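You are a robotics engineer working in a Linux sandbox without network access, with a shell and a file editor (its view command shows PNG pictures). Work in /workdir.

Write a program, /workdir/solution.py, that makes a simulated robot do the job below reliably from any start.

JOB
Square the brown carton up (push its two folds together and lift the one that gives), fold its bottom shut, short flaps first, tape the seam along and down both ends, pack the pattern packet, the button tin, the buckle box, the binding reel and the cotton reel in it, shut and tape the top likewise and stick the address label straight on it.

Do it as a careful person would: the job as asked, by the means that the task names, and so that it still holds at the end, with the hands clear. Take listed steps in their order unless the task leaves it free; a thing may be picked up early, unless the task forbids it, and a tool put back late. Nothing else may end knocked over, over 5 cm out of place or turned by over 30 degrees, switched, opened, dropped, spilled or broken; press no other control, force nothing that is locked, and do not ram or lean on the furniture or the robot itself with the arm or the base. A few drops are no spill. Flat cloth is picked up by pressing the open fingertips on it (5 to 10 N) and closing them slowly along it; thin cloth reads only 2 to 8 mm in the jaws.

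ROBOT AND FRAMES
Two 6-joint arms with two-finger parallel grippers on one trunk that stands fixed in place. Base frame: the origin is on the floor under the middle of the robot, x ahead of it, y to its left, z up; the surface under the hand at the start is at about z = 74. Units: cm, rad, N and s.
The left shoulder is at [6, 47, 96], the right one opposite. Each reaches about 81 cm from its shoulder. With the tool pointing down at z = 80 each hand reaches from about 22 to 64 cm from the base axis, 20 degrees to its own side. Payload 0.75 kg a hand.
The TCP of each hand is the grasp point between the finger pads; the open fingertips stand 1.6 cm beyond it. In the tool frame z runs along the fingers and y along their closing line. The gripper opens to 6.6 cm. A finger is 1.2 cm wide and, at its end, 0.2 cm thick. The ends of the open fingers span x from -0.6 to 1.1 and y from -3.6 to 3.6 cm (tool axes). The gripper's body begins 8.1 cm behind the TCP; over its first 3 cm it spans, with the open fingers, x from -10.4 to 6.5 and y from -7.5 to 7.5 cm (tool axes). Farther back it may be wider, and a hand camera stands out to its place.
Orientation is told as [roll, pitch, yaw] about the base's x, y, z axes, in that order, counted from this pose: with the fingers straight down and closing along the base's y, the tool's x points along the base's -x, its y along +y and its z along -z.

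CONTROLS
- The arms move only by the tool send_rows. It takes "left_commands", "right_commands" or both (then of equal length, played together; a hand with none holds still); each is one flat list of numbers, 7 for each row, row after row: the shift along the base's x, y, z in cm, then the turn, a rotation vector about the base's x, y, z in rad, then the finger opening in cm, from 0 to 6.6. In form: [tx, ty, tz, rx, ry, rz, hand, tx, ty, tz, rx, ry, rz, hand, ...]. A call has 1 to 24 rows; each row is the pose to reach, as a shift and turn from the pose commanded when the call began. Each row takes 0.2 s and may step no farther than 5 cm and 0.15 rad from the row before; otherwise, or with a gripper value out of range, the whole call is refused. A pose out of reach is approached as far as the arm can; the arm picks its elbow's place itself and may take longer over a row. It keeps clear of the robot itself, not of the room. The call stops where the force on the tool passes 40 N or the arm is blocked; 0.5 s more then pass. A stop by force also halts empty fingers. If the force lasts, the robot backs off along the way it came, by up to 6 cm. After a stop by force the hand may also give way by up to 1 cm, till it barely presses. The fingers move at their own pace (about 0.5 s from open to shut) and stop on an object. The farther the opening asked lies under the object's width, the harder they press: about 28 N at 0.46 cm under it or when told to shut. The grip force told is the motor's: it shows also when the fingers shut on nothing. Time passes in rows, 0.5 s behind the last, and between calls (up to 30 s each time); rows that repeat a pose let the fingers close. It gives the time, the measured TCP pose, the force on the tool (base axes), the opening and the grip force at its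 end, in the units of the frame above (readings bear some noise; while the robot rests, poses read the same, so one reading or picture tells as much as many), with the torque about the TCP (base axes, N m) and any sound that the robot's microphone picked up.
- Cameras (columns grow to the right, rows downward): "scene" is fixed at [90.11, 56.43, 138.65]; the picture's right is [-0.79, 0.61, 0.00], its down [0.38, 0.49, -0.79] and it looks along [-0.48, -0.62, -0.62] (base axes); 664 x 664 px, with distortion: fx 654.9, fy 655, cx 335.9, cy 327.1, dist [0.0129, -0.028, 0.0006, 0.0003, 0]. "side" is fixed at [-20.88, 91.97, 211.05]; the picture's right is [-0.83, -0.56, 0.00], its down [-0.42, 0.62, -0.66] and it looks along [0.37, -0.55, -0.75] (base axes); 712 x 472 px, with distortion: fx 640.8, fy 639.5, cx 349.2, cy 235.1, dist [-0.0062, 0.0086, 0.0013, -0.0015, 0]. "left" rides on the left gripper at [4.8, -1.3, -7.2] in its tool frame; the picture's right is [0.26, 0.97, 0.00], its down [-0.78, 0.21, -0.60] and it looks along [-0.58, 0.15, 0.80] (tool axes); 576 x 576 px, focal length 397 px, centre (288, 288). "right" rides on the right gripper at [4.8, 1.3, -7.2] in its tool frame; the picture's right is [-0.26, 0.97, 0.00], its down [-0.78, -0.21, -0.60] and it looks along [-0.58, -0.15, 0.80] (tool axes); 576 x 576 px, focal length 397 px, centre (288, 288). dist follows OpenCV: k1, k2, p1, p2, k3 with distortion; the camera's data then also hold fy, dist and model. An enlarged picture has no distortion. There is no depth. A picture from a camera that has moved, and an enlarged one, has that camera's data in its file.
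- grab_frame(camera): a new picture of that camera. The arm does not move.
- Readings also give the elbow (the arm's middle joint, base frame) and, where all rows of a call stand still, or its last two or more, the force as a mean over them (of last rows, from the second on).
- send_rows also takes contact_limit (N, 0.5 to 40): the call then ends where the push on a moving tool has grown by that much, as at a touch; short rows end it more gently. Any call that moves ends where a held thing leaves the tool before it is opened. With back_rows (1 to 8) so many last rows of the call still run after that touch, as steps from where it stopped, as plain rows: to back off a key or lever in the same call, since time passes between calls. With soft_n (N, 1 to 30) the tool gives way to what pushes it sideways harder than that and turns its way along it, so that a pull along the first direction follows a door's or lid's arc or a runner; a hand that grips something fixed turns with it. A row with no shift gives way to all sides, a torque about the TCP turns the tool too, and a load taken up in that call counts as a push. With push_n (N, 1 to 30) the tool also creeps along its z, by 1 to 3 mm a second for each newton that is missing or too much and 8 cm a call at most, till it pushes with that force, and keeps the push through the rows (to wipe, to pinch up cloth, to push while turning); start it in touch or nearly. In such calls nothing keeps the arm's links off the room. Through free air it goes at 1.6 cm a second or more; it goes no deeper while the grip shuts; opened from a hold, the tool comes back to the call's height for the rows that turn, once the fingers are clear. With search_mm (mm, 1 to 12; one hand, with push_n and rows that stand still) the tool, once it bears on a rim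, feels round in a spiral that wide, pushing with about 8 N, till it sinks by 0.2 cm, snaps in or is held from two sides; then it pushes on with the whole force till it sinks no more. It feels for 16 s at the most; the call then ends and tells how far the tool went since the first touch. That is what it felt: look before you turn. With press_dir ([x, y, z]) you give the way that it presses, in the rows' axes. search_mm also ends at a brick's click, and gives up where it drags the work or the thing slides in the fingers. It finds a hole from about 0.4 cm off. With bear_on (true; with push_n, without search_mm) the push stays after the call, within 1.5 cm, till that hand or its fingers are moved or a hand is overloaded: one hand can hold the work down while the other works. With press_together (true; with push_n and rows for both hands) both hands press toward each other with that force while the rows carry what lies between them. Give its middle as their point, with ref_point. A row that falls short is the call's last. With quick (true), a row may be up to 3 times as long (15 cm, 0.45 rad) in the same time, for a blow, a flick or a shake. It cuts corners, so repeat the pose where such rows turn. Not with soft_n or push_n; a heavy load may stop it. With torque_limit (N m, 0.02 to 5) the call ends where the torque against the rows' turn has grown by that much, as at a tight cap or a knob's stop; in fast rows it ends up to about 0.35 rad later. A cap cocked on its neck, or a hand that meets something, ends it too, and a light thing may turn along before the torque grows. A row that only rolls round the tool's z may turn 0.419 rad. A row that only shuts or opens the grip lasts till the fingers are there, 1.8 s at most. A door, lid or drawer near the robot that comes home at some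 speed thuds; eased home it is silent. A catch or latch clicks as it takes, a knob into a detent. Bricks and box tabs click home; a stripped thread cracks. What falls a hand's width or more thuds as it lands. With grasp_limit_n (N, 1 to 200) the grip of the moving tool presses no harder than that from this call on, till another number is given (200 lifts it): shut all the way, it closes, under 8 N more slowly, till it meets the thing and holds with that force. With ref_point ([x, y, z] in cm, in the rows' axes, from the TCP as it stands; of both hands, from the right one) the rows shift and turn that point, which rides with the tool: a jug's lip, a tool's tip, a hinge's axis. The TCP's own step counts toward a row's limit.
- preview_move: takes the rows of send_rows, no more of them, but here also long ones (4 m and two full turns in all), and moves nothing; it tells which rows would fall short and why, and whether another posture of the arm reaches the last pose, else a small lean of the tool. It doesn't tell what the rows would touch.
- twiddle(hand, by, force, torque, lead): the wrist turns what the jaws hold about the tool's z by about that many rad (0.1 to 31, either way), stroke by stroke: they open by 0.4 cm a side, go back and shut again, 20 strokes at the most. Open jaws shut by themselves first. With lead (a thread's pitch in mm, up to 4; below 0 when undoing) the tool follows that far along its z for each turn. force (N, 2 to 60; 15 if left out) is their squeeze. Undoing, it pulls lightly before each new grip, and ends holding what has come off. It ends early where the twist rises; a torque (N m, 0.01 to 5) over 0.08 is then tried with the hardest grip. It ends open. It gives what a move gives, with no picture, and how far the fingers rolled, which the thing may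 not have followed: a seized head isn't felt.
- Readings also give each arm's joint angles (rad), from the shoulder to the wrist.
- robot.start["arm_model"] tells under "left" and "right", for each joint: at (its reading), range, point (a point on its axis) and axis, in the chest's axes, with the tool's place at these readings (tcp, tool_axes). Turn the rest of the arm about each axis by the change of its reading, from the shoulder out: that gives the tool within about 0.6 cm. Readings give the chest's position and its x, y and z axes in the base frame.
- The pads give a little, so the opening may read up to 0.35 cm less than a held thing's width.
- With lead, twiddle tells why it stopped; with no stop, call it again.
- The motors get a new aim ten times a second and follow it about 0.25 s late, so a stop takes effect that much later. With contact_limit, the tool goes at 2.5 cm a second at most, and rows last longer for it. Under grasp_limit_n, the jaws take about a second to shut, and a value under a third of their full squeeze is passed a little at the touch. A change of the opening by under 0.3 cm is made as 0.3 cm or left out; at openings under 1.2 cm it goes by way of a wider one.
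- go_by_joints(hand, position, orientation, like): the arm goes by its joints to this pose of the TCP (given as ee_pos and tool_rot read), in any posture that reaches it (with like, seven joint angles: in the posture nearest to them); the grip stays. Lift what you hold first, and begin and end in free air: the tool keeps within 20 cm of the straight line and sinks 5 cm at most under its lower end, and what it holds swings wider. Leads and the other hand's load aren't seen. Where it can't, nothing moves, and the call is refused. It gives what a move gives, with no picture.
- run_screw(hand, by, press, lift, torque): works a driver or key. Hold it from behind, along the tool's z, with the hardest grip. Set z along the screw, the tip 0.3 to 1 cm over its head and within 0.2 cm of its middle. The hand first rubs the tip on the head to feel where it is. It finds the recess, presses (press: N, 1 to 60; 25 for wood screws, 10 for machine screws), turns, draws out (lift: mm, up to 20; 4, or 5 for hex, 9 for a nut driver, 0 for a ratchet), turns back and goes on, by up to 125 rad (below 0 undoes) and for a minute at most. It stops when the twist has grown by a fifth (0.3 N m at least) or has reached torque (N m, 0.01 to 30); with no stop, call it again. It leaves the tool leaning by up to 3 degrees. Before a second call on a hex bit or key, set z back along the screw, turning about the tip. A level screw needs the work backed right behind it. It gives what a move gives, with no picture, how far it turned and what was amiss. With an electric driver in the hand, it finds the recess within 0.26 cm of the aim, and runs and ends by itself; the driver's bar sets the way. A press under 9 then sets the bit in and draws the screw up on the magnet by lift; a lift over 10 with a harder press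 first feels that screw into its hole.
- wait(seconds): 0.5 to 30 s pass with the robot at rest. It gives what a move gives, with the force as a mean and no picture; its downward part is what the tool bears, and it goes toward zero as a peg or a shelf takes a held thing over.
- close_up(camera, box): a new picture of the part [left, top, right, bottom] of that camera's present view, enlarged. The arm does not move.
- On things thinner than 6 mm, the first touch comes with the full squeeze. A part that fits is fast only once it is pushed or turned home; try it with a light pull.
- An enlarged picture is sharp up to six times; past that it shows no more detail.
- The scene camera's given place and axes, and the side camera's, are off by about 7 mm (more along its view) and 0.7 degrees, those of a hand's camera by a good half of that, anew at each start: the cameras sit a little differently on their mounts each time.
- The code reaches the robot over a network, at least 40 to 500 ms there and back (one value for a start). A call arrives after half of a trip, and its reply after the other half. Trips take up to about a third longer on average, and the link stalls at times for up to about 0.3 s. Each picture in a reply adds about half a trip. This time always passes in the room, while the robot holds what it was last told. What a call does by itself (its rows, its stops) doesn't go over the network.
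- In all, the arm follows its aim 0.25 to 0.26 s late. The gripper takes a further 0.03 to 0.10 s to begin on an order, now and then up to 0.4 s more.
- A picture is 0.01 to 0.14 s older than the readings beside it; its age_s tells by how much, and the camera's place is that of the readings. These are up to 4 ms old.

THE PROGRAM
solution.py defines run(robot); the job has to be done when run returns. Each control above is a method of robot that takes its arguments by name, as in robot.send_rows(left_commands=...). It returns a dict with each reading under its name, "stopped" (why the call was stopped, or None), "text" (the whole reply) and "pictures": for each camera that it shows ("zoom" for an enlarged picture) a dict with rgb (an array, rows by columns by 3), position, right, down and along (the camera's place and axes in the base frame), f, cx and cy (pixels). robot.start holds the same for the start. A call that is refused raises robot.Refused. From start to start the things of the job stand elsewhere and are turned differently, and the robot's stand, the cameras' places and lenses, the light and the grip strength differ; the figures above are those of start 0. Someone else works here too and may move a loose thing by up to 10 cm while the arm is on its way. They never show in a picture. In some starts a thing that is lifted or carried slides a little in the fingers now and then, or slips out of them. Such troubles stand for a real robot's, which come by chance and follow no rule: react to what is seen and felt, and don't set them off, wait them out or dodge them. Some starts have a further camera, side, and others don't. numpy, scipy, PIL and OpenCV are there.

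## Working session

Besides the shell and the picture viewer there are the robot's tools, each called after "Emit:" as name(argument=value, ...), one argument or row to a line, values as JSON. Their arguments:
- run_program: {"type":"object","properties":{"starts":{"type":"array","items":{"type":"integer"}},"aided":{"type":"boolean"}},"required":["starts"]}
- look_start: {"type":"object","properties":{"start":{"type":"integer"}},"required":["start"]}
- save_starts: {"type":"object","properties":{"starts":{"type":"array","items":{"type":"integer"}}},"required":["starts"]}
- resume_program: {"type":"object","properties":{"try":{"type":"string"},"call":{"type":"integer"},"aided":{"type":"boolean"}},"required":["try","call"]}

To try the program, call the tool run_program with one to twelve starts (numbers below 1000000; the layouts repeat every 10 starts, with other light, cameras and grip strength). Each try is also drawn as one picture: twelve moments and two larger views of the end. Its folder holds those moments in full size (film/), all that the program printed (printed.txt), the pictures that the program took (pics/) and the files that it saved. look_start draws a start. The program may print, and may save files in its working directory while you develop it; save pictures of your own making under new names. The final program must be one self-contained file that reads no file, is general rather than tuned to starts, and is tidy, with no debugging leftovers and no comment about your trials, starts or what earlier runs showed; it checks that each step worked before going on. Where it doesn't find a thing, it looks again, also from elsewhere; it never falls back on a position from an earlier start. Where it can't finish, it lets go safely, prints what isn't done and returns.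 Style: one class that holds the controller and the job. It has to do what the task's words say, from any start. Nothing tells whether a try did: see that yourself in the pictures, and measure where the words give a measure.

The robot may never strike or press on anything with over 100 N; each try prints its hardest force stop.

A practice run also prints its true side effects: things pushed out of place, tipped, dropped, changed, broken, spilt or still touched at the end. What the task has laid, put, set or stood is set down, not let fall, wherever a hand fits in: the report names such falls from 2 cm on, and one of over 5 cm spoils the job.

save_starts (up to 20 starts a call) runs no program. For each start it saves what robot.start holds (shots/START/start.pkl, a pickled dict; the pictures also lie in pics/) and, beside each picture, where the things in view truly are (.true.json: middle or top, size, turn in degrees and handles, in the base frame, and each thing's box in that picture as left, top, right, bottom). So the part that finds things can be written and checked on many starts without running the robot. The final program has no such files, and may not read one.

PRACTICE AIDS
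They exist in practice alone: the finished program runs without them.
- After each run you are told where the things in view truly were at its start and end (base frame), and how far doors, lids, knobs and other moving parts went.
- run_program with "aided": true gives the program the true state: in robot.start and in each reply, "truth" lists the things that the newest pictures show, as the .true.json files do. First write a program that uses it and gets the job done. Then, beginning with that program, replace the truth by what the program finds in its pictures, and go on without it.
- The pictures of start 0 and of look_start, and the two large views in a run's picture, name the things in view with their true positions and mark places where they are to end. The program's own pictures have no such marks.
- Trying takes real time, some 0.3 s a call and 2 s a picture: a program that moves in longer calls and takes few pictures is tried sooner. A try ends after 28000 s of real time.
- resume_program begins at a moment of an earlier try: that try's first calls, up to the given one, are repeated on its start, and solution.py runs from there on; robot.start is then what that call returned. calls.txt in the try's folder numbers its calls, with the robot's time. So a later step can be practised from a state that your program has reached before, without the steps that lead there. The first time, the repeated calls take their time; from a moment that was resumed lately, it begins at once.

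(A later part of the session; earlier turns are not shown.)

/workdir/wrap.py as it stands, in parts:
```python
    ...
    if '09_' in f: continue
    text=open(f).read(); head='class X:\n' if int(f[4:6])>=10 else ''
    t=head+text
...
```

```bash
cd /workdir && sed -i "s/>=10 else/>10 else/" wrap.py && python3 wrap.py && python3 fin.py && cat src/00_head.py src/05_sight.py
```

```text
unused gap in drive 629
1794 lines; 25 over 120
"""Square a flat carton, tape its bottom, pack it, tape its top and label it, with two arms."""
import re
from collections import namedtuple
from contextlib import suppress
from types import SimpleNamespace

import cv2
import numpy as np
from scipy.ndimage import map_coordinates
from scipy.optimize import least_squares
from scipy.spatial.transform import Rotation

HANDS = ("left", "right")
UP = np.array([0.0, 0.0, 1.0])
TABLE, CLUTTER = 74.0, 8.5

# Arm: shoulder places, link lengths (cm), joint ranges (rad) and joint stiffness (N m / rad).
SHOULDER = {"left": np.array([6.0, 47.0, 96.0]), "right": np.array([6.0, -47.0, 96.0])}
MIRROR = {"left": -1.0, "right": 1.0}
UPPER_ARM, FOREARM, HAND, ELBOW_OFFSET = 30.594, 30.0, 19.97, np.arctan2(6, 30)
JOINT_RANGE = np.array([[-3.054, 3.054], [-1.815, 1.2217], [0.035, 3.1067],
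                        [-3.054, 3.054], [-1.8326, 2.199], [-3.054, 3.054]])
STIFFNESS = np.array([76.0, 150.0, 230.0, 65.0, 100.0, 15.0])
# Droop of each joint (mrad) for a cm of lever of elbow, wrist, hand and hand camera, and its friction (mrad, share of droop).
WEIGHT = np.array([[0, 0, 0, 0], [0.172, 0.349, 0.37, -0.09], [0, 0.283, 0, 0],
                   [0, 0, 0.97, -0.04], [0, 0, 0.72, -0.19], [0, 0, 0, 0.48]])
FRICTION = np.array([[4.8, 2.1, 2.0, 3.2, 2.6, 6.3], [0, 0.53, 0.88, 0.07, 0.11, 0]])
TIP, MIDDLE, EDGE, OPEN, SPREAD = 1.6, 0.39, 0.49, 6.6, 5.0
# A finger's faces near its end: where they lie in the tool's x and, from the opening, in its y, and how they slope.
FINGER_X, FINGER_Y = [(-0.1, -0.4), (0.88, 0.19)], [(0, 0.12), (0.15, 0.47)]
# How far the six joints (degrees), a hand camera's place (cm) and its axes (degrees) may be from what is read.
ARM_SPREAD = [1.3, 0.7, 0.7, 3, 1.5, 3, 0.35, 0.35, 0.35, 0.4, 0.4, 0.4]

# Points that outline a hand, in tool axes from the TCP.
OUTLINE = np.array([(x, side * y, z) for side in (-1, 1) for x, y, z in [
    (0, 3.6, 1.6), (0, 0.5, 1.6), (1.8, 4.5, -3), (-1.8, 4.5, -3), (2.8, 7.5, -8.1), (-2.8, 7.5, -8.1), (2.8, 7.5, -12),
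    (-2.8, 7.5, -12), (6.5, 2.3, -6.5), (6.5, 2.3, -9), (-7, 2.2, -9), (-10.4, 2.2, -10), (-10.4, 2.2, -14),
    (3.5, 3.5, -16), (-3.5, 3.5, -16), (3.5, 3.5, -23), (-3.5, 3.5, -23)]])

# Carton, between its creases.
LONG, WIDE, HIGH, FLAP, CARD, SLOT = 22.0, 15.0, 10.1, 7.5, 0.35, 0.7
# How far the long flaps stay bent outward while the carton is packed.
SPLAY = 18

# Tape gun, in its own axes: x from handle to roller, z along the roller.
ROLLER, ROLLER_RADIUS, HANDLE = np.array([14.25, -5.0, 0.0]), 1.15, np.array([-5.2, -1.7, 0.0])
ROLL, ROLL_RADIUS = np.array([3.7, 0.6, 0.0]), 5.35
GUN_OUTLINE = np.array([(x, y, z) for z in (-2.9, 2.9)
                        for x, y in [(15.4, -6.2), (15.4, -2.5), (8, 5), (3.7, 6.3), (-2, 3), (-15.3, -1.7)]])

# The goods: their size, the colours looked for from afar and from close by, the width of a round one's coloured part, where they
# are gripped (from their middle), their place in the carton (along it and above its floor) and the lean of the hand there.
Good = namedtuple("Good", "size colours mark grip place level lean")
GOODS = {"pattern packet": Good((13.0, 5.6, 2.0), ("pale", "pale"), None, -1.2, 2.2, 0.0, 6),
         "button tin": Good((5.4, 5.4, 2.4), ("yellow", "yellow"), 4.3, 0.0, -1.3, 2.0, 10),
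         "buckle box": Good((5.6, 4.0, 2.2), ("blue", "blue"), None, 0.0, 4.9, 2.0, -5),
         "binding reel": Good((5.2, 5.2, 2.2), ("green", "green"), 4.1, 0.0, -0.7, 4.4, 10),
         "cotton reel": Good((3.6, 3.6, 5.0), ("white on red", "pale"), 3.45, 0.0, -7.2, 0.0, 30)}
BOARD = TABLE + 0.9
LABEL, FEEDER = (11.4, 7.6, 0.02), TABLE + 8.4


def vec(*values):
    return np.array(values, float)


def unit(v):
    return np.asarray(v, float) / np.linalg.norm(v)


def sind(a):
    return np.sin(np.radians(a))


def cosd(a):
    return np.cos(np.radians(a))


def heading(a):
    """The level unit vector at an azimuth in degrees."""
    return vec(cosd(a), sind(a), 0)


def azimuth(v):
    return np.degrees(np.arctan2(v[1], v[0]))


def rotation(rotvec):
    return Rotation.from_rotvec(rotvec).as_matrix()


def turn(axis, degrees):
    return rotation(unit(axis) * np.radians(degrees))


def rotvec(R):
    return Rotation.from_matrix(R).as_rotvec()


def tool_axes(z, y):
    """Tool axes with the fingers along z and their closing line as near to y as it gets."""
    z = unit(z)
    y = unit(y - z * (y @ z))
    return np.column_stack([np.cross(y, z), y, z])


def about_y(a):
    c, s = np.cos(a), np.sin(a)
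    return np.array([[c, 0, s], [0, 1, 0], [-s, 0, c]])


def about_z(a):
    c, s = np.cos(a), np.sin(a)
    return np.array([[c, -s, 0], [s, c, 0], [0, 0, 1]])


def forward(hand, q):
    """The TCP's place and axes at the six joint angles q."""
    m = MIRROR[hand]
    waist = about_z(m * q[0])
    fore = waist @ about_y(q[1] + q[2])
    R = fore @ about_z(m * q[3]) @ about_y(q[4]) @ about_z(m * q[5])
    upper = waist @ about_y(q[1] + ELBOW_OFFSET)
    return SHOULDER[hand] + upper[:, 2] * UPPER_ARM + fore[:, 2] * FOREARM + R[:, 2] * HAND, R


def stretch(hand, p, R):
    """How far the wrist is from the shoulder with the tool at this pose."""
    return np.linalg.norm(p - R[:, 2] * HAND - SHOULDER[hand])


def postures(hand, p, R):
    """The two sets of joint angles that reach a pose, or come nearest to it."""
    m = MIRROR[hand]
    w = p - R[:, 2] * HAND - SHOULDER[hand]
    waist = np.arctan2(w[1], w[0])
    bend = np.arccos(np.clip((w @ w - UPPER_ARM ** 2 - FOREARM ** 2) / (2 * UPPER_ARM * FOREARM), -1, 0.95))
    lift = np.arctan2(np.hypot(w[0], w[1]), w[2]) - np.arctan2(FOREARM * np.sin(bend),
                                                               UPPER_ARM + FOREARM * np.cos(bend))
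    M = (about_z(waist) @ about_y(lift + bend)).T @ R
    roll, pitch, spin = np.arctan2(M[1, 2], M[0, 2]), np.arccos(np.clip(M[2, 2], -1, 1)), np.arctan2(M[2, 1], -M[2, 0])
    arm = [m * waist, lift - ELBOW_OFFSET, bend + ELBOW_OFFSET]
    return (vec(*arm, m * roll, pitch, m * spin),
            vec(*arm, m * (roll - np.copysign(np.pi, roll)), -pitch, m * (spin - np.copysign(np.pi, spin))))


def room(q):
    """The least distance of a joint from the end of its range."""
    return min((q - JOINT_RANGE[:, 0]).min(), (JOINT_RANGE[:, 1] - q).min())


def nearest_posture(hand, p, R, near):
    return min(postures(hand, p, R), key=lambda q: np.abs(q - near).sum())


def yielding(hand, q):
    """The joints' droop under the arm's own weight, and their give for a force and a torque (N, N cm) at the TCP, in rad."""
    def marks(q):
        p, R = forward(hand, q)
        spin = R @ axes.T
        return vec(*p, spin[2, 1], spin[0, 2], spin[1, 0],
                   UPPER_ARM * np.cos(q[1] + ELBOW_OFFSET), p[2] - R[2, 2] * HAND, R[2, 2] * 10, R[2, 0] * 10)

    axes = forward(hand, q)[1]
    slopes = (np.array([marks(q + 1e-5 * e) for e in np.eye(6)]) - marks(q)) / 1e-5
    return -(slopes[:, 6:] * WEIGHT).sum(axis=1) / 1000, slopes[:, :6] / STIFFNESS[:, None] / 100


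def wrench(force, lever=np.zeros(3)):
    """A force that acts at `lever` from the TCP, with its torque."""
    return vec(*force, *np.cross(lever, force))


def at_tip(point, R, edge=0.0, side=0.0):
    """The TCP pose that puts the fingertips' middle at a point, or a spot beside it along the tool's x and y."""
    return point - R @ vec(MIDDLE + edge, side, TIP), R


# -------------------------------------------------------------------- shapes, and fitting them to pictures

CUBE = np.array([(x, y, z) for x in (-0.5, 0.5) for y in (-0.5, 0.5) for z in (-0.5, 0.5)])
# The places of the table, for maps of it from above.
STEP = 0.5
GRID = np.stack(np.meshgrid(np.arange(10, 85, STEP), np.arange(-80, 80, STEP), indexing="ij"), axis=-1)


def block(centre, axes, size):
    return centre + CUBE * size @ np.transpose(axes)


def disc(centre, axes, diameter, height):
    ring = [(cosd(a) * diameter / 2, sind(a) * diameter / 2, z * height)
            for a in range(0, 360, 15) for z in (-0.5, 0.5)]
    return centre + np.array(ring) @ np.transpose(axes)


def carton_plates(centre, along, top, shear=90.0, upper=(0, 0, 0, 0), lower=(0, 0, 0, 0)):
    """The walls and flaps of the carton. Flaps are told by how far they are folded in: front, left, back, right."""
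    across = np.cross(top, along)
    slant = across * sind(shear) - along * cosd(shear)
    plates = []
    for i, (way, length, out) in enumerate([(along, LONG, -slant * WIDE), (slant, WIDE, along * LONG),
                                            (-along, LONG, slant * WIDE), (-slant, WIDE, -along * LONG)]):
        normal, middle = np.cross(way, top), centre + out / 2
        plates.append(block(middle + normal * CARD / 2, np.transpose([way, top, normal]), (length, HIGH, CARD)))
        for end, angle in ((top, upper[i]), (-top, lower[i])):
            flap, face = end * cosd(angle) - normal * sind(angle), normal * cosd(angle) + end * sind(angle)
            hinge = middle + end * (HIGH / 2 - CARD * (i % 2))
            plates.append(block(hinge + flap * FLAP / 2 + face * CARD / 2,
                                np.transpose([way, flap, face]), (length - SLOT, FLAP, CARD)))
    return plates


def project(view, points):
    local = (np.asarray(points) - view.origin) @ view.axes
    return local[..., :2] / np.maximum(local[..., 2:], 1.0) * view.f + view.centre


def moved(view, change):
    """The view from a camera that is shifted by change[:3] and turned by change[3:] degrees."""
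    return SimpleNamespace(**{**vars(view), "origin": view.origin + change[:3],
                              "axes": rotation(np.radians(change[3:])) @ view.axes})


def outside(view, solids, pixels):
    """How far pixels lie outside the outline of convex solids, in cm at the solids."""
    distance = np.full(len(pixels), np.inf)
    for solid in solids:
        flat = project(view, solid)
        hull = flat[cv2.convexHull(flat.astype(np.float32), returnPoints=False)[:, 0]]
        sides = np.roll(hull, -1, axis=0) - hull
        normals = sides[:, ::-1] * (1, -1) / (np.hypot(*sides.T)[:, None] + 1e-9)
        distance = np.minimum(distance, (normals @ pixels.T - (normals * hull).sum(axis=1)[:, None]).max(axis=0))
    return distance * np.linalg.norm(np.mean([s[0] for s in solids], axis=0) - view.origin) / view.f


def grown(mask, pixels):
    """A mask widened, or below zero narrowed, by so many pixels."""
    size = 2 * abs(int(pixels)) + 1
    return (cv2.dilate if pixels > 0 else cv2.erode)(mask.astype(np.uint8), np.ones((size, size), np.uint8)) > 0


def cleaned(mask, pixels=1):
    return grown(grown(mask, -pixels), pixels)


def distances(mask):
    """How far each pixel is from a mask."""
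    return np.minimum(cv2.distanceTransform((~mask).astype(np.uint8), cv2.DIST_L2, 3), 1e4)


def covered(view, solids):
    """The pixels that solids cover."""
    mask = np.zeros(view.light.shape, np.uint8)
    for solid in solids:
        if ((solid - view.origin) @ view.axes[:, 2]).min() > 1:
            cv2.fillConvexPoly(mask,
                               cv2.convexHull(np.clip(project(view, solid), -1e4, 1e4).round().astype(np.int32)), 1)
    return mask > 0


def evidence(view, thing, backdrop, solids, margin, count=250):
    """Sample pixels of a thing, of the backdrop and of the border between them, within a margin of solids."""
    def sample(mask):
        pixels = np.argwhere(mask & (beyond < reach))[:, ::-1] + 0.5
        return pixels[np.random.default_rng(0).permutation(len(pixels))[:count]]

    model, reach = covered(view, solids), margin * view.f / np.linalg.norm(solids[0][0] - view.origin)
    inward, outward, beyond = distances(thing), distances(backdrop), distances(model) - distances(~model)
    facing = np.sum(np.multiply(np.gradient(inward - outward), np.gradient(beyond)), axis=0) > 0
    return sample(facing & (inward + outward < 4.5)
                  & (np.abs(inward - outward) < 1.1)), sample(thing), sample(backdrop & (beyond > -reach))


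def misfit(view, solids, samples):
    border, thing, backdrop = np.split(outside(view, solids, np.vstack(samples)),
                                       np.cumsum([len(s) for s in samples[:2]]))
    return np.concatenate([border, np.maximum(thing, 0), np.minimum(backdrop, 0)])


def fit(misses, guess, spread, scales=(1.5, 0.5, 0.15), start=None):
    """The values near a guess that make the misses least, with ever less regard for large misses."""
    guess, spread = vec(*guess), vec(*spread)

    def residuals(x, scale):
        miss = misses(guess + x * spread) / scale
        return np.concatenate([miss / np.sqrt(1 + miss ** 2) / 2, x])

    def slopes(x, scale):
        return (np.array([residuals(x + 1e-4 * e, scale) for e in np.eye(len(x))]) - residuals(x, scale)).T / 1e-4

    x = np.zeros(len(guess)) if start is None else (start - guess) / spread
    for scale in scales:
        x = least_squares(residuals, x, slopes, args=(scale,), method="lm", ftol=1e-3, xtol=1e-3, max_nfev=25).x
    return guess + x * spread


def match(views, masks, shape, guesses, spread, margins):
    """Fit a shape to the outlines in views, from each guess and looking ever farther round it, until it fits.

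    Gives its values, the share of pixels that speak against them and the length of outline that bears them out."""
    def gather(x, margin, count=250):
        return [evidence(view, *mask, shape(*x), margin, count) for view, mask in zip(views, shown)]

    def misses(x):
        solids = shape(*x)
        return np.concatenate([misfit(view, solids, sample) for view, sample in zip(views, samples)])

    shown, fits, fine = [masks(view) for view in views], [], min(margins) / 2
    for margin in margins:
        for guess in guesses:
            samples = gather(guess, margin)
            x = fit(misses, guess, spread, (margin / 2, margin / 5))
            samples = gather(x, fine)
            x = fit(misses, guess, spread, (fine / 3, 0.12), x)
            samples, solids = gather(x, fine), shape(*x)
            length = sum((np.abs(outside(view, solids, border)) < 0.3).sum()
                         * np.linalg.norm(solids[0][0] - view.origin) / view.f / 2
                         for view, (border, _, _) in zip(views, gather(x, 0.5, 3000)))
            fits.append((x, np.mean(np.abs(np.append(misses(x), 1)) > 0.4), length))
        best = max(fits, key=lambda result: result[2] * (1 - result[1]) ** 3)
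        if best[1] < 0.04:
            break
    return best


def sampled(view, image, points):
    """A picture's values at rows and columns of points; NaN where the picture doesn't reach."""
    pixels = project(view, points).astype(np.float32) - 0.5
    pixels[(points - view.origin) @ view.axes[:, 2] < 1] = -9
    return cv2.remap(image.astype(np.float32), pixels[..., 0], pixels[..., 1], cv2.INTER_LINEAR, borderValue=np.nan)


def overhead(view, image, height):
    """A map of a picture's values on a level plane."""
    return sampled(view, image, np.insert(GRID, 2, height, axis=2))


def mapped(values, points):
    """The values of a map of the table at some points."""
    return map_coordinates(values, ((points[:, :2] - GRID[0, 0]) / STEP).T, order=1, mode="nearest")


def stripe(view, image, line, across, width):
    """How far beside a line of points a stripe of some width runs that is higher than its sides, and by how much it is."""
    aside, half = np.arange(-6, 6.01, 0.05), width / 2
    strip = sampled(view, image, line[:, None] + aside[:, None] * across)
    rises = np.nan_to_num(strip[:, 6:] - strip[:, :-6]).mean(axis=0)
    height = np.interp(aside - half, aside[3:-3], rises) - np.interp(aside + half, aside[3:-3], rises)
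    best = np.argmax(np.where(np.abs(aside) < 3.2, height, -9))
    return aside[best], height[best]


def search(views, sought, region):
    """The x, y and yaw at which a shape best covers a thing and is surrounded by backdrop, and how well it does so."""
    def average(*stamps):
        """The mean score under some stamps, each of which counts the same, wherever on the table they are put."""
        kernel = np.mean([stamp[2::5, 2::5] / stamp[2::5, 2::5].sum() for stamp in stamps], axis=0)
        return cv2.filter2D(score, -1, kernel.astype(np.float32), borderType=cv2.BORDER_CONSTANT)

    _, signs, _, shape, height, yaws = sought
    maps = [np.nan_to_num(overhead(view, thing * 1.0 - backdrop, height))
            for view in views for thing, backdrop in [signs(view)]]
    score, best = np.clip(np.sum(maps, axis=0), -1, 1), (-np.inf, None, 0)
    for yaw in yaws:
        stamps = [cv2.fillConvexPoly(np.zeros((141 * 5, 141 * 5), np.uint8),
                                     cv2.convexHull((solid[:, 1::-1] / STEP * 5 + 352).round().astype(np.int32)), 1)
                  for solid in shape(0, 0, yaw)]
        whole = np.any(stamps, axis=0)
        inner, ring = average(*(grown(stamp, -3) for stamp in stamps)), average(grown(whole, 14) & ~grown(whole, 4))
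        merit = np.where(region, inner + np.minimum(inner, -ring), -2)
        at = np.unravel_index(np.argmax(merit), score.shape)
        if merit[at] > best[0]:
            best = (merit[at], vec(*GRID[at], yaw), min(inner[at], -ring[at]))
    return best[1:]


def tones(rgb, white=None):
    """Brightness, redness and yellowness of each pixel, against the white of the table."""
    colour = cv2.GaussianBlur(rgb.astype(np.float32), (0, 0), 0.8) + 2
    light, tint = colour.mean(axis=2), np.log(colour[..., :2] / colour[..., 1:])
    if white is None:
        plain = (np.abs(tint).sum(axis=2) < 0.4) & (colour.max(axis=2) < 245)
        white = np.median(tint[plain & (light >= np.percentile(light[plain], 75))], axis=0)
    return light / np.percentile(light, 97), tint[..., 0] - white[0], tint[..., 1] - white[1], white


def card_masks(view):
    """The pixels that show card, and those that show table, wall or floor."""
    light, red, yellow = view.light, view.red, view.yellow
    wooden = cv2.GaussianBlur(np.nan_to_num(1.22 * red - yellow), (0, 0), 3)
    card = (red > 0.12) & (yellow > 0.21) & (yellow < 0.6) & (light > 0.12) & (wooden < 0)
    bare = (red + yellow < 0.24) & (light > 0.45)
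    floor = (red > 0.08) & (red < 0.3) & (light > 0.25) & (wooden > 0.012)
    return cleaned(card, 2), cleaned(bare) | cleaned(floor, 4)


def gun_masks(view):
    """The pixels of the tape gun's red handle and orange roll, and those that are surely something else."""
    warmth = view.red + view.yellow / 2
    return cleaned((warmth > 0.55) & (view.light > 0.1)), cleaned(warmth < 0.42)


def colour_masks(colour):
    """Masks for a printed thing of some colour; pale things stand out from the dark boards only, which may be in the sun."""
    def masks(view):
        light, red, yellow = view.light, view.red, view.yellow
        centimetre = view.f / (view.origin[2] - TABLE)
        brightest = cv2.dilate(cv2.blur(np.nan_to_num(light), (5, 5)),
                               np.ones((2 * int(2.5 * centimetre) + 1,) * 2, np.uint8))
        grey = (light < 0.65 * brightest) & (np.abs(red) < 0.09) & (yellow < 0.02)
        cream = (light > 0.42) & (np.abs(red - 0.03) < 0.06) & (np.abs(yellow - 0.09) < 0.07)
        white = (light > 0.62) & (np.abs(red) < 0.09) & (yellow < 0.2) & ~grey | cream
        thing = {"yellow": (yellow > 0.45) & (red < 0.33) & (light > 0.25),
                 "green": (red < -0.11) & (yellow > 0.03) & (light > 0.35),
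                 "blue": (red < -0.14) & (yellow < -0.12) & (red + yellow < -0.32),
                 "white": white, "pale": white | (red > 0.3),
                 "white on red": white & grown(cleaned((red > 0.45) & (yellow < 0.5 * red)), 3.6 * centimetre)}[colour]
        letter = np.ceil(centimetre / 4)
        thing = cleaned(grown(grown(cleaned(thing), letter), -letter), letter / 2)
        dark = cleaned((light < 0.4) | (light < 0.62) & (red + yellow < -0.04) | grey, 2)
        return thing, ~thing & {"white": dark, "pale": dark,
                                "white on red": np.isfinite(light) & ~white}.get(colour, np.isfinite(light))
    return masks


def print_masks(view):
    """The pixels of white paper with print on it, and those that are not white."""
    centimetre = view.f / (view.origin[2] - FEEDER) * -view.axes[2, 2]
    light = np.nan_to_num(view.light)
    paper = cv2.morphologyEx(light, cv2.MORPH_CLOSE, np.ones((2 * int(0.25 * centimetre) + 3,) * 2, np.uint8))
    white = colour_masks("white")(view)[0]
    printed = white & cleaned(grown(grown(white, -1) & (light < 0.85 * paper), centimetre), 1.4 * centimetre)
    return printed, ~white & np.isfinite(view.light)


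def stuck_masks(view):
    """The pixels of white paper, and those of card and tape."""
    paper = colour_masks("white")(view)[0]
    return paper, cleaned(view.red > 0.12) & ~paper


def good_shape(good):
    """What is looked for of one of the goods: a disc on its top, or its whole body."""
    def shape(x, y, yaw, support=BOARD):
        if good.mark:
            depth = good.size[2] if good.mark > good.size[0] - 0.5 else 0.02
            return [disc(vec(x, y, support + good.size[2] - depth / 2), np.eye(3), good.mark, depth)]
        return [block(vec(x, y, support + good.size[2] / 2), turn(UP, yaw), good.size)]
    return shape


def label_shape(x, y, yaw, height=FEEDER):
    return [block(vec(x, y, height), turn(UP, yaw), LABEL)]


def gun_solids(centre, axes):
    return [disc(centre + axes @ ROLL, axes, 2 * ROLL_RADIUS, 5.0),
            block(centre + axes @ vec(-8.8, -1.6, 0), axes, (12.9, 2.3, 3.2))]


def resting_gun(x, y, yaw, height=TABLE + 3.8):
    return gun_solids(vec(x, y, height), turn(UP, yaw))


def lying(x, y, yaw, shear=2.0):
    """The carton on its front wall, whose middle is at x, y; `yaw` points along that wall to the left."""
    along = heading(yaw)
    centre = vec(x, y, TABLE + CARD) + (UP * sind(shear) - along * cosd(shear)) * WIDE / 2
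    return carton_plates(centre, along, np.cross(along, UP), shear)


def standing(height):
    """The shape of the carton whose rim is at a height; flaps on the table stand straight or, under a low rim, are shut."""
    def shape(x, y, yaw, shear, *flaps):
        return carton_plates(vec(x, y, height - HIGH / 2), heading(yaw), UP,
                             shear, flaps, [90 * (height < TABLE + HIGH + 2)] * 4)
    return shape


def fingers(gap, length=2.5):
    """The ends of the two fingers, in tool axes."""
    return [np.array([(x + back * slope, side * (gap / 2 + y + back * flare), TIP - back)
                      for back in (0, length) for x, slope in FINGER_X for y, flare in FINGER_Y]) for side in (-1, 1)]


def carried(view, p, R):
    """A view given in tool axes, with the tool at a pose."""
    return SimpleNamespace(**{**vars(view), "origin": p + R @ view.origin, "axes": R @ view.axes})


def arm_errors(series, carton):
    """Joint offsets and camera mounts of both arms, and the flat carton's place, from each hand's views of it."""
    def placed(hand, view, errors):
        return carried(moved(view, errors[6:]), *forward(hand, view.joints + np.radians(errors[:6])))

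    def misses(x):
        plates, parts = lying(*x[:3]), []
        for hand, errors in zip(HANDS, x[3:].reshape(2, -1)):
            parts += [misfit(placed(hand, view, errors), plates, view.samples) for view in series[hand]]
            parts.append(3 * misfit(moved(series[hand][0], errors[6:]), fingers(OPEN), tips[hand]))
        return np.concatenate(parts)

    tips = {}
    for hand, views in series.items():
        light = np.max([view.light for view in views], axis=0)
        border, _, backdrop = evidence(views[0], cleaned(light < 0.38),
                                       cleaned(light > 0.48), fingers(OPEN, 0.7), 0.9, 150)
        tips[hand] = (border, border[:0], backdrop)
    x = vec(*carton, *np.zeros(24))
    for margin, scales in ((5, (3, 1.2, 0.5)), (1, (0.25, 0.1))):
        for hand, errors in zip(HANDS, x[3:].reshape(2, -1)):
            for view in series[hand]:
                view.samples = evidence(placed(hand, view, errors), *card_masks(view), lying(*x[:3]), margin, 150)
        x = fit(misses, vec(*carton, *np.zeros(24)), [3, 3, 3] + ARM_SPREAD * 2, scales, x)
    return x[:3], dict(zip(HANDS, x[3:].reshape(2, -1))), np.mean(np.abs(misses(x)) > 0.3)


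def camera_error(views, solids):
    """How a fixed camera is shifted and turned, from its views of card in a known place, and the share of pixels against that."""
    def misses(change):
        return np.concatenate([misfit(moved(view, change), solids, sample) for view, sample in zip(views, samples)])

    change = np.zeros(6)
    for margin, scales in ((5, (2, 0.8)), (1, (0.3, 0.1))):
        samples = [evidence(moved(view, change), *card_masks(view), solids, margin) for view in views]
        change = fit(misses, np.zeros(6), [0.7, 0.7, 0.7, 0.6, 0.6, 0.6], scales, change)
    return change, np.mean(np.abs(np.append(misses(change), 1)) > 0.3) + (len(samples[0][0]) < 100)


# What is looked for on the table: its name, its masks from afar and from close by, its shape, the height of its upper face
# and the ways it may be turned.
Sought = namedtuple("Sought", "name signs masks shape height yaws")
FLAT_CARTON = Sought("flat carton", card_masks, card_masks, lying, TABLE + 0.7, range(50, 131, 4))
TAPE_GUN = Sought("tape gun", gun_masks, gun_masks, resting_gun, TABLE + 5.5, range(-40, 61, 5))
ADDRESS_LABEL = Sought("address label", print_masks, colour_masks("white"), label_shape, FEEDER, range(-40, 41, 10))
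```

```bash
cd /workdir && cat src/10_motion.py src/20_look.py
```

```text
class Packer:
    """The controller and the job."""

    def __init__(self, robot):
        self.robot = robot
        self.reply = robot.start
        self.sent, self.aim, self.planned, self.push, self.load = {}, {}, {}, {}, {}
        self.slip, self.offset = ({h: np.zeros(6) for h in HANDS} for _ in range(2))
        for h in HANDS:
            self.adopt(h, anew=True)
        self.gap, self.lost, self.picked = {h: OPEN for h in HANDS}, set(), []
        self.blocks = {"stand": (vec(0, 0, 0), heading(0), 18, 70, 84),
                       "far side": (vec(82, 0, 0), heading(0), 18, 35, 101)}
        self.white, self.mount, self.lens = {}, {}, {}
        for camera, picture in robot.start["pictures"].items():
            view = self.seen(camera, picture)
            self.mount[camera] = np.zeros(6)
            self.lens[camera] = SimpleNamespace(origin=view.origin, axes=view.axes, f=view.f,
                                                centre=view.centre, size=view.light.shape[::-1])
        self.fixed = [camera for camera in self.lens if camera not in HANDS]
        self.free = self.rim = self.along = self.shear = self.flaps = self.grasp = self.gun = self.rest = self.taped = None

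    # ---------------------------------------------------------------- moving the arms

    def joints(self, hand):
        """The true joint angles: those that are read, and their offsets."""
        return np.delete(vec(*self.reply[hand + "_joint angles"]), 2) + self.offset[hand]

    def pose(self, hand):
        return forward(hand, self.joints(hand))

    def tips(self, hand, edge=0.0, side=0.0):
        p, R = self.pose(hand)
        return p + R @ vec(MIDDLE + edge, side, TIP)

    def adopt(self, hand, anew=False):
        """Take the measured pose as the aim, so that the next move starts free of strain."""
        q = self.planned[hand] = self.joints(hand)
        self.aim[hand], self.push[hand] = forward(hand, q), np.zeros(6)
        if anew:
            self.sent[hand] = forward(hand, q - self.offset[hand] - 0.87 * yielding(hand, q)[0])

    def order(self, hand, q, force):
        """The pose to ask for so that the soft joints come to rest at q and exert the force."""
        droop, give = yielding(hand, q)
        lead = give @ force - droop
        self.slip[hand] = np.clip(self.slip[hand] + (q - self.planned[hand]) / 0.002, -1, 1)
        self.planned[hand] = q
        lead += 0.9 * self.slip[hand] * (FRICTION[0] / 1000 + FRICTION[1] * np.abs(lead))
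        return forward(hand, np.clip(q + lead - self.offset[hand], JOINT_RANGE[:, 0] + 0.01, JOINT_RANGE[:, 1] - 0.01))

    @staticmethod
    def between(starts, ends, step, angle):
        """Poses on straight lines from each hand's start to its end, as many as the longest way needs."""
        swings = {h: rotvec(ends[h][1] @ starts[h][1].T) for h in ends}
        count = int(np.ceil(max(1, *(max(np.linalg.norm(ends[h][0] - starts[h][0]) / step,
                                         np.linalg.norm(swings[h]) / angle)
                                     for h in ends))))
        return [(f, {h: (starts[h][0] + (ends[h][0] - starts[h][0]) * f, rotation(swings[h] * f) @ starts[h][1])
                     for h in ends})
                for f in np.arange(1, count + 1) / count]

    def send(self, rows, **options):
        """Play rows of (place, axes, opening) for each hand; False if the robot stopped on the way."""
        for first in range(0, len(rows), 24):
            part = rows[first:first + 24]
            commands = {h + "_commands": [float(x) for p, R, gap in (row[h] for row in part)
                                          for x in (*(p - self.sent[h][0]), *rotvec(R @ self.sent[h][1].T), gap)]
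                        for h in part[0]}
            self.reply = self.robot.send_rows(**commands, **options)
            short = [int(re.search(r"\d+", why).group()) for name, why in self.reply.items() if "out of reach" in name]
            for h, (p, R, gap) in part[min(short, default=0) - 1].items():
                self.sent[h], self.gap[h] = (p, R), gap
            if short or self.reply["stopped"]:
                self.lost.update(part[0])
                for h in HANDS if self.reply["stopped"] else part[0]:
                    self.adopt(h, anew=bool(self.reply["stopped"]))
                return False
        return True

    def drive(self, plans, step=4.0, **options):
        """Pass through waypoints of (joint angles, opening, force) in straight lines."""
        rows, last = [], dict(self.sent)
        for points in zip(*plans.values()):
            points = dict(zip(plans, points))
            goals = {h: forward(h, points[h][0]) for h in plans}
            begin = dict(self.planned)
            for f, poses in self.between(self.aim, goals, step, 0.135):
                orders = {h: self.order(h, nearest_posture(h, *poses[h], begin[h] + (q - begin[h]) * f),
                                        self.push[h] + (force - self.push[h]) * f)
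                          for h, (q, gap, force) in points.items()}
                rows += [{h: (*row[h], points[h][1]) for h in plans}
                         for _, row in self.between(last, orders, 4.95, 0.148)]
                last = orders
            for h in plans:
                self.aim[h], self.push[h] = goals[h], points[h][2]
        return self.send(rows, **options)

    def waypoint(self, hand, near, p=None, R=None, gap=None, force=None):
        p = self.aim[hand][0] if p is None else p
        R = self.aim[hand][1] if R is None else R
        return (nearest_posture(hand, p, R, near), self.gap[hand] if gap is None else gap,
                np.zeros(6) if force is None else np.pad(force, (0, 6 - len(force))))

    def follow(self, step=4.0, options=None, **paths):
        """Move one or both hands in straight lines through lists of (place, axes[, opening[, force]])."""
        plans = {}
        for h, path in paths.items():
            plans[h], near = [], self.planned[h]
            for goal in path:
                plans[h].append(self.waypoint(h, near, *goal))
                near = plans[h][-1][0]
        return self.drive(plans, step, **(options or {}))

    def move(self, step=4.0, options=None, **goals):
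        return self.follow(step, options, **{h: [goal] for h, goal in goals.items()})

    def shifted(self, hand, by, gap=None):
        return self.aim[hand][0] + by, self.aim[hand][1], gap

    def headroom(self, hand, p, R, margin=2.0, floor=TABLE + CLUTTER):
        """How far a hand at this pose has to rise to be clear of the table and of what stands on it."""
        points = p + np.vstack([OUTLINE, *self.load.get(hand, ())]) @ R.T
        need = floor + margin - points[:, 2].min()
        for centre, way, half_length, half_width, top in self.blocks.values():
            d = points - centre
            over = (np.abs(d @ way) < half_length + margin) & (np.abs(d @ np.cross(UP, way)) < half_width + margin)
            if over.any():
                need = max(need, top + margin - points[over, 2].min())
        return max(need, 0.0)

    def swing(self, rising=True, **goals):
        """Go to poses along straight lines of the joints, rising over what is in the way."""
        for h, goal in goals.items():
            if self.planned[h][4] < 0:
                self.rewind(h, *goal[:2])
            elif h in self.lost:
                self.rewind(h, *self.pose(h))
        plans, parts = {}, np.linspace(0, 1, 41)
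        for h, (p, R, *rest) in goals.items():
            q0, q1 = self.planned[h], postures(h, p, R)[0]
            line = [q0 + (q1 - q0) * f for f in parts]
            poses = [forward(h, q) for q in line]
            need = np.array([self.headroom(h, *pose) for pose in poses]) * rising
            rise = np.maximum((need - 25 * np.abs(parts[:, None] - parts)).max(axis=1), 0)
            path = [q0] + [nearest_posture(h, pose[0] + UP * dz, pose[1], q)
                           for q, pose, dz in zip(line, poses, rise)] + [q1]
            poses = [forward(h, q) for q in path]
            rows = [max(np.linalg.norm(b[0] - a[0]) / 4.2, np.linalg.norm(rotvec(b[1] @ a[1].T)) / 0.128, 1e-6)
                    for a, b in zip(poses, poses[1:])]
            plans[h] = (np.array(path), np.cumsum([0] + rows), rest[0] if rest and rest[0] is not None else self.gap[h])
        count = int(np.ceil(max(rows[-1] for _, rows, _ in plans.values())))
        return self.drive({h: [(vec(*(np.interp(f * rows[-1], rows, joint) for joint in path.T)), gap, np.zeros(6))
                               for f in np.arange(1, count + 1) / count]
                           for h, (path, rows, gap) in plans.items()}, 4.9)

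    def rewind(self, hand, p, R, posture=0):
        """Go through free air to a pose, with the wrist bent down (posture 0) or up (1); a long way is gone in two halves."""
        def go(q):
            q = q - self.offset[hand] - yielding(hand, q)[0]
            p, R = forward(hand, q)
            angles = Rotation.from_matrix(R @ np.diag([-1.0, 1.0, -1.0])).as_euler("xyz")
            self.reply = self.robot.go_by_joints(hand=hand, position=p.tolist(), orientation=angles.tolist(),
                                                 like=np.insert(q, 2, 0).tolist())
            self.adopt(hand)
            self.sent[hand] = (p, R)

        start, end = self.joints(hand), postures(hand, p, R)[posture]
        if np.abs(end - start).max() > 1:
            with suppress(self.robot.Refused):
                go((start + end) / 2)
        go(end)
        self.lost.discard(hand)

    def lag(self, hand):
        """From where a hand is to where it should be."""
        return self.aim[hand][0] - self.pose(hand)[0]

    def settle(self, *hands, within=0.25):
        """Correct what the free hands are still off their aims."""
        off = {h: self.lag(h) for h in hands}
        late = [h for h in hands if np.linalg.norm(off[h]) > within]
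        for h in late:
            self.sent[h] = (self.sent[h][0] - off[h] * np.interp(np.linalg.norm(off[h]), [0.4, 1.2], [0.7, 1]),
                            self.sent[h][1])
        if late:
            self.drive({h: [(self.planned[h], self.gap[h], self.push[h])] for h in late})

    def grip(self, hand, gap, **options):
        return self.drive({hand: [(self.planned[hand], gap, self.push[hand])]}, **options)

    def land(self, **goals):
        """Lower the fingertips to rest lightly on the table at these poses."""
        self.move(0.8, **{h: (p - UP * 0.45, R) for h, (p, R) in goals.items()})
        for h in goals:
            self.adopt(h)

    def bear(self, hand, force):
        """Press down on what lies under the fingertips, and go on doing so until the hand is moved."""
        self.send([{hand: (*self.sent[hand], self.gap[hand])}] * 6, push_n=force, press_dir=[0, 0, -1], bear_on=True)

    # ---------------------------------------------------------------- looking

    def seen(self, camera, picture):
        """A picture as a view from its camera's given place; a hand camera's is told in tool axes."""
        rgb, f, centre = picture["rgb"], picture["f"], vec(picture["cx"], picture["cy"])
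        if "dist" in picture:
            lens = [np.array([[f, 0, centre[0]], [0, fy, centre[1]], [0, 0, 1]]) for fy in (picture["fy"], f)]
            rgb = cv2.undistort(rgb, lens[0], vec(*picture["dist"]), None, lens[1])
        light, red, yellow, self.white[camera] = tones(rgb, self.white.get(camera))
        axes = Rotation.from_matrix(np.transpose([picture["right"], picture["down"], picture["along"]])).as_matrix()
        view = SimpleNamespace(origin=vec(*picture["position"]), axes=axes, f=f,
                               centre=centre, light=light, red=red, yellow=yellow)
        if camera in HANDS:
            view.joints = self.joints(camera) - self.offset[camera]
            if camera in self.lens:
                view.origin, view.axes = self.lens[camera].origin, self.lens[camera].axes
            else:
                R = Rotation.from_euler("xyz",
                                        self.reply[camera + "_tool_rot"]).as_matrix() @ np.diag([-1.0, 1.0, -1.0])
                view.origin, view.axes = (view.origin - self.reply[camera + "_ee_pos"]) @ R, R.T @ axes
        return view

    def snap(self, camera, target=None, reach=20):
        """A new view; a fixed camera's is enlarged to what lies within reach of a target."""
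        if camera in HANDS or target is None:
            return self.seen(camera, self.robot.grab_frame(camera=camera)["pictures"][camera])
        lens = self.lens[camera]
        half = min(reach * lens.f / np.linalg.norm(target - lens.origin), min(lens.size) / 2 - 1)
        middle = np.clip(project(lens, target), half, vec(*lens.size) - half)
        box = [int(x) for x in (*(middle - half), *(middle + half))]
        return self.seen(camera, self.robot.close_up(camera=camera, box=box)["pictures"]["zoom"])

    def view(self, camera, target=None, reach=20):
        """A new view from the camera's true place; what the arms hide is NaN."""
        view, solids = moved(self.snap(camera, target, reach), self.mount[camera]), []
        if camera in HANDS:
            view = carried(view, *self.pose(camera))
        for hand in HANDS:
            p, R = self.pose(hand)
            body = [part.reshape(-1, 3)
                    for part in np.split(OUTLINE.reshape(2, -1, 3), [4, 8, 13], axis=1)[1:] if hand != camera]
            solids += [p + part @ R.T for part in body + fingers(self.reply[hand + "_finger_gap"], 7)]
            solids.append(np.vstack([joint + CUBE * 4.5
                                     for joint in (p - R[:, 2] * HAND, self.reply[hand + "_elbow"])]))
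        hidden = grown(covered(view, solids), 9 if camera in HANDS else 4)
        view.light[hidden] = view.red[hidden] = view.yellow[hidden] = np.nan
        return view

    def outlooks(self, hand, target, near=24, far=42):
        """Poses within easy reach from which a hand's camera has a target in sight above the fingers, the nearest first."""
        lens, chance, poses = self.lens[hand], np.random.default_rng(0), []
        for _ in range(900):
            along = turn(heading(chance.uniform(0, 360)), chance.uniform(0, 42)) @ -UP
            right = unit(np.cross(heading(chance.uniform(0, 360)), along))
            R = turn(right,
                     -chance.uniform(10, 22)) @ np.transpose([right, np.cross(along, right), along]) @ lens.axes.T
            p = target - along * chance.uniform(near, far) - R @ lens.origin
            q = postures(hand, p, R)[0]
            if 28 < stretch(hand, p,
                            R) < 58 and room(q) > 0.25 and q[4] > 0.45 and abs(q[3]) < 1.3 and not self.headroom(hand,
                                                                                                                 p, R):
                poses.append((np.abs(q - self.planned[hand]).sum(), q))
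        return [q for _, q in sorted(poses, key=lambda pose: pose[0])]

    @staticmethod
    def varied(postures, count):
        """The first of some postures, and those that differ most from the ones taken before."""
        taken = postures[:1]
        while 0 < len(taken) < count:
            taken.append(max(postures, key=lambda q: min(np.linalg.norm((q - other) * (3, 3, 3, 1.5, 1.5, 0.7))
                                                         for other in taken)))
        return taken

    def park(self, *hands):
        """Take hands up and aside, out of the way and out of the fixed cameras' sight."""
        self.swing(**{h: (vec(32, -MIRROR[h] * 52, 108), tool_axes(-UP, heading(90))) for h in hands})

    def find(self, sought, hand, around, reach=35, ruled_out=()):
        """Roughly where a thing lies and how it is turned, from the fixed cameras and, failing those, from a hand's."""
        views = [self.view(camera, around, reach) for camera in self.fixed]
        region = np.linalg.norm(GRID - around[:2], axis=2) < reach
        for spot in ruled_out:
            region &= np.linalg.norm(GRID - spot, axis=2) > 4
        for tries, q in enumerate(self.varied(self.outlooks(hand, around, 30, 45), 5) + [None]):
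            place, shown = search(views, sought, region)
            self.note(f"search {sought.name} {place} {shown:.2f}")
            if shown > max(0.4 - 0.1 * tries, 0.15):
                return place
            if q is not None:
                self.swing(**{hand: forward(hand, q)})
                views.append(self.view(hand))
        raise RuntimeError(f"the {sought.name} is not to be seen")

    def close_in(self, sought, hand, place, approach, cameras=()):
        """Bring a hand up to a thing until its camera shows the thing just where it is expected; gives x, y, yaw and height."""
        height, misses = sought.shape.__defaults__, []
        for _ in range(6):
            approach(*place[:3])
            around, bumped = vec(*place[:2], sought.height), self.reply["stopped"]
            views = [self.view(camera, around) for camera in (hand, *cameras)]
            x, against, length = match(views, sought.masks, sought.shape,
                                       [[*place[:3], *height]], [3, 3, 15, 0.3], (1.2, 4, 12))
            if bumped or against > 0.25 or length < 6:
                self.park(hand)
                misses.append(place[:2])
                place = self.find(sought, hand, around, 25, misses[1:])
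            elif np.linalg.norm((x - [*place[:3], 0]) * (1, 1, 0.1, 0)) > 2:
                place = x
            else:
                return x
        raise RuntimeError(f"the {sought.name} cannot be made out from close by")

    def still_there(self, sought, hand, place, cameras=()):
        """Whether a thing still lies where it was seen, now that the hand is about to take it."""
        views = [self.view(camera, vec(*place[:2], sought.height)) for camera in (hand, *cameras)]
        x, against, length = match(views, sought.masks, sought.shape, [place], [1, 1, 5, 0.2], (1.2,))
        return against < 0.3 and length > 3 and np.linalg.norm(x[:2] - place[:2]) < 1.1

    def calibrate(self):
        """From many views of the flat carton, learn the errors of both arms and of all cameras, and where the table is free."""
        for _ in range(3):
            self.park(*HANDS)
            carton = self.find(FLAT_CARTON, "left", vec(42, 0, TABLE))
            middle, series = vec(*carton[:2], TABLE) - heading(carton[2]) * WIDE / 2, {}
            before = {camera: self.snap(camera, middle, 26) for camera in self.fixed}
            for hand in HANDS:
                series[hand] = []
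                for q in sorted(self.varied(self.outlooks(hand, middle, 27), 7), key=lambda q: q[5]):
                    self.swing(**{hand: (*forward(hand, q), OPEN)})
                    series[hand].append(self.snap(hand))
                self.park(hand)
            carton, errors, against = arm_errors(series, carton)
            mounts = {camera: camera_error([before[camera], self.snap(camera, middle, 26)], lying(*carton))
                      for camera in self.fixed}
            self.note(f"calibrated {carton} {against:.3f} {errors['left'][:6]} {errors['right'][:6]} {vec(*(100 * m[1] for m in mounts.values()))}")
            if against < 0.06 and min(doubt for _, doubt in mounts.values()) < 0.1:
                break
        else:
            raise RuntimeError("the views of the flat carton do not agree")
        self.fixed = [camera for camera in self.fixed if mounts[camera][1] < 0.1]
        self.mount.update({camera: mounts[camera][0] for camera in self.fixed})
        maps = []
        for hand in HANDS:
            self.offset[hand], self.mount[hand] = np.radians(errors[hand][:6]), errors[hand][6:]
            self.adopt(hand)
            for view in series[hand]:
                view = carried(moved(view, self.mount[hand]), *forward(hand, view.joints + self.offset[hand]))
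                maps.append(overhead(view, (view.light > 0.6) | card_masks(view)[0], TABLE + 0.5))
        free = (np.nansum(maps, axis=0) > 0.35 * np.isfinite(maps).sum(axis=0)) | (GRID[..., 0] < 32)
        free = cleaned(~cleaned(~free), 6)
        self.free = (distances(~free) - distances(free)) * STEP
        self.rim, self.along = vec(*carton[:2], TABLE), heading(carton[2])

    def clearance(self, points):
        """How far places on the table are from what lies on it beside the carton."""
        return mapped(self.free, points) - STEP / 2

    def locate(self, shape, guesses, spread, hands=(), reach=22):
        """Fit a shape of the carton to new pictures; the hands named go and look too if those leave a doubt."""
        middle = np.mean(shape(*guesses[0]), axis=(0, 1))
        views = [self.view(camera, middle, reach) for camera in self.fixed]
        looks = [(hand, q) for hand in hands for q in self.varied(self.outlooks(hand, middle, 34, 46), 2)]
        for hand, q in looks + [(None, None)]:
            x, against, length = match(views, card_masks, shape, guesses, spread, (2.5, 6, 14))
            if against < 0.1 and length > 25:
                return x
            if hand:
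                self.swing(**{hand: forward(hand, q)})
                views.append(self.view(hand))
                self.park(hand)
        raise RuntimeError("the carton is not as it should be")

    def sight(self, flaps=None, hands=(), slack=2.0):
        """Look where the standing carton is now; its upper flaps are about as told: far, left, near, right."""
        guess = [*self.rim[:2], azimuth(self.along), self.shear, *(self.flaps if flaps is None else flaps)]
        x = self.locate(standing(self.rim[2]), [guess], [slack, slack, 4 * slack, 5 * slack, 10, 10, 10, 10], hands)
        self.place(vec(*x[:2], self.rim[2]), x[2], x[3], x[4:])

    def place(self, rim, yaw, shear, flaps):
        """Keep in mind where the carton stands, and keep the hands' ways clear of it."""
        self.rim, self.along, self.shear, self.flaps = rim, heading(yaw), shear, vec(*flaps)
        lean = np.maximum(-sind(self.flaps), 0).reshape(2, 2).max(axis=0) * FLAP
        self.blocks["carton"] = (rim, self.along, LONG / 2 + lean[1] + abs(cosd(shear)) * WIDE / 2, WIDE / 2 + lean[0],
                                 rim[2] + FLAP * cosd(self.flaps).max())
```

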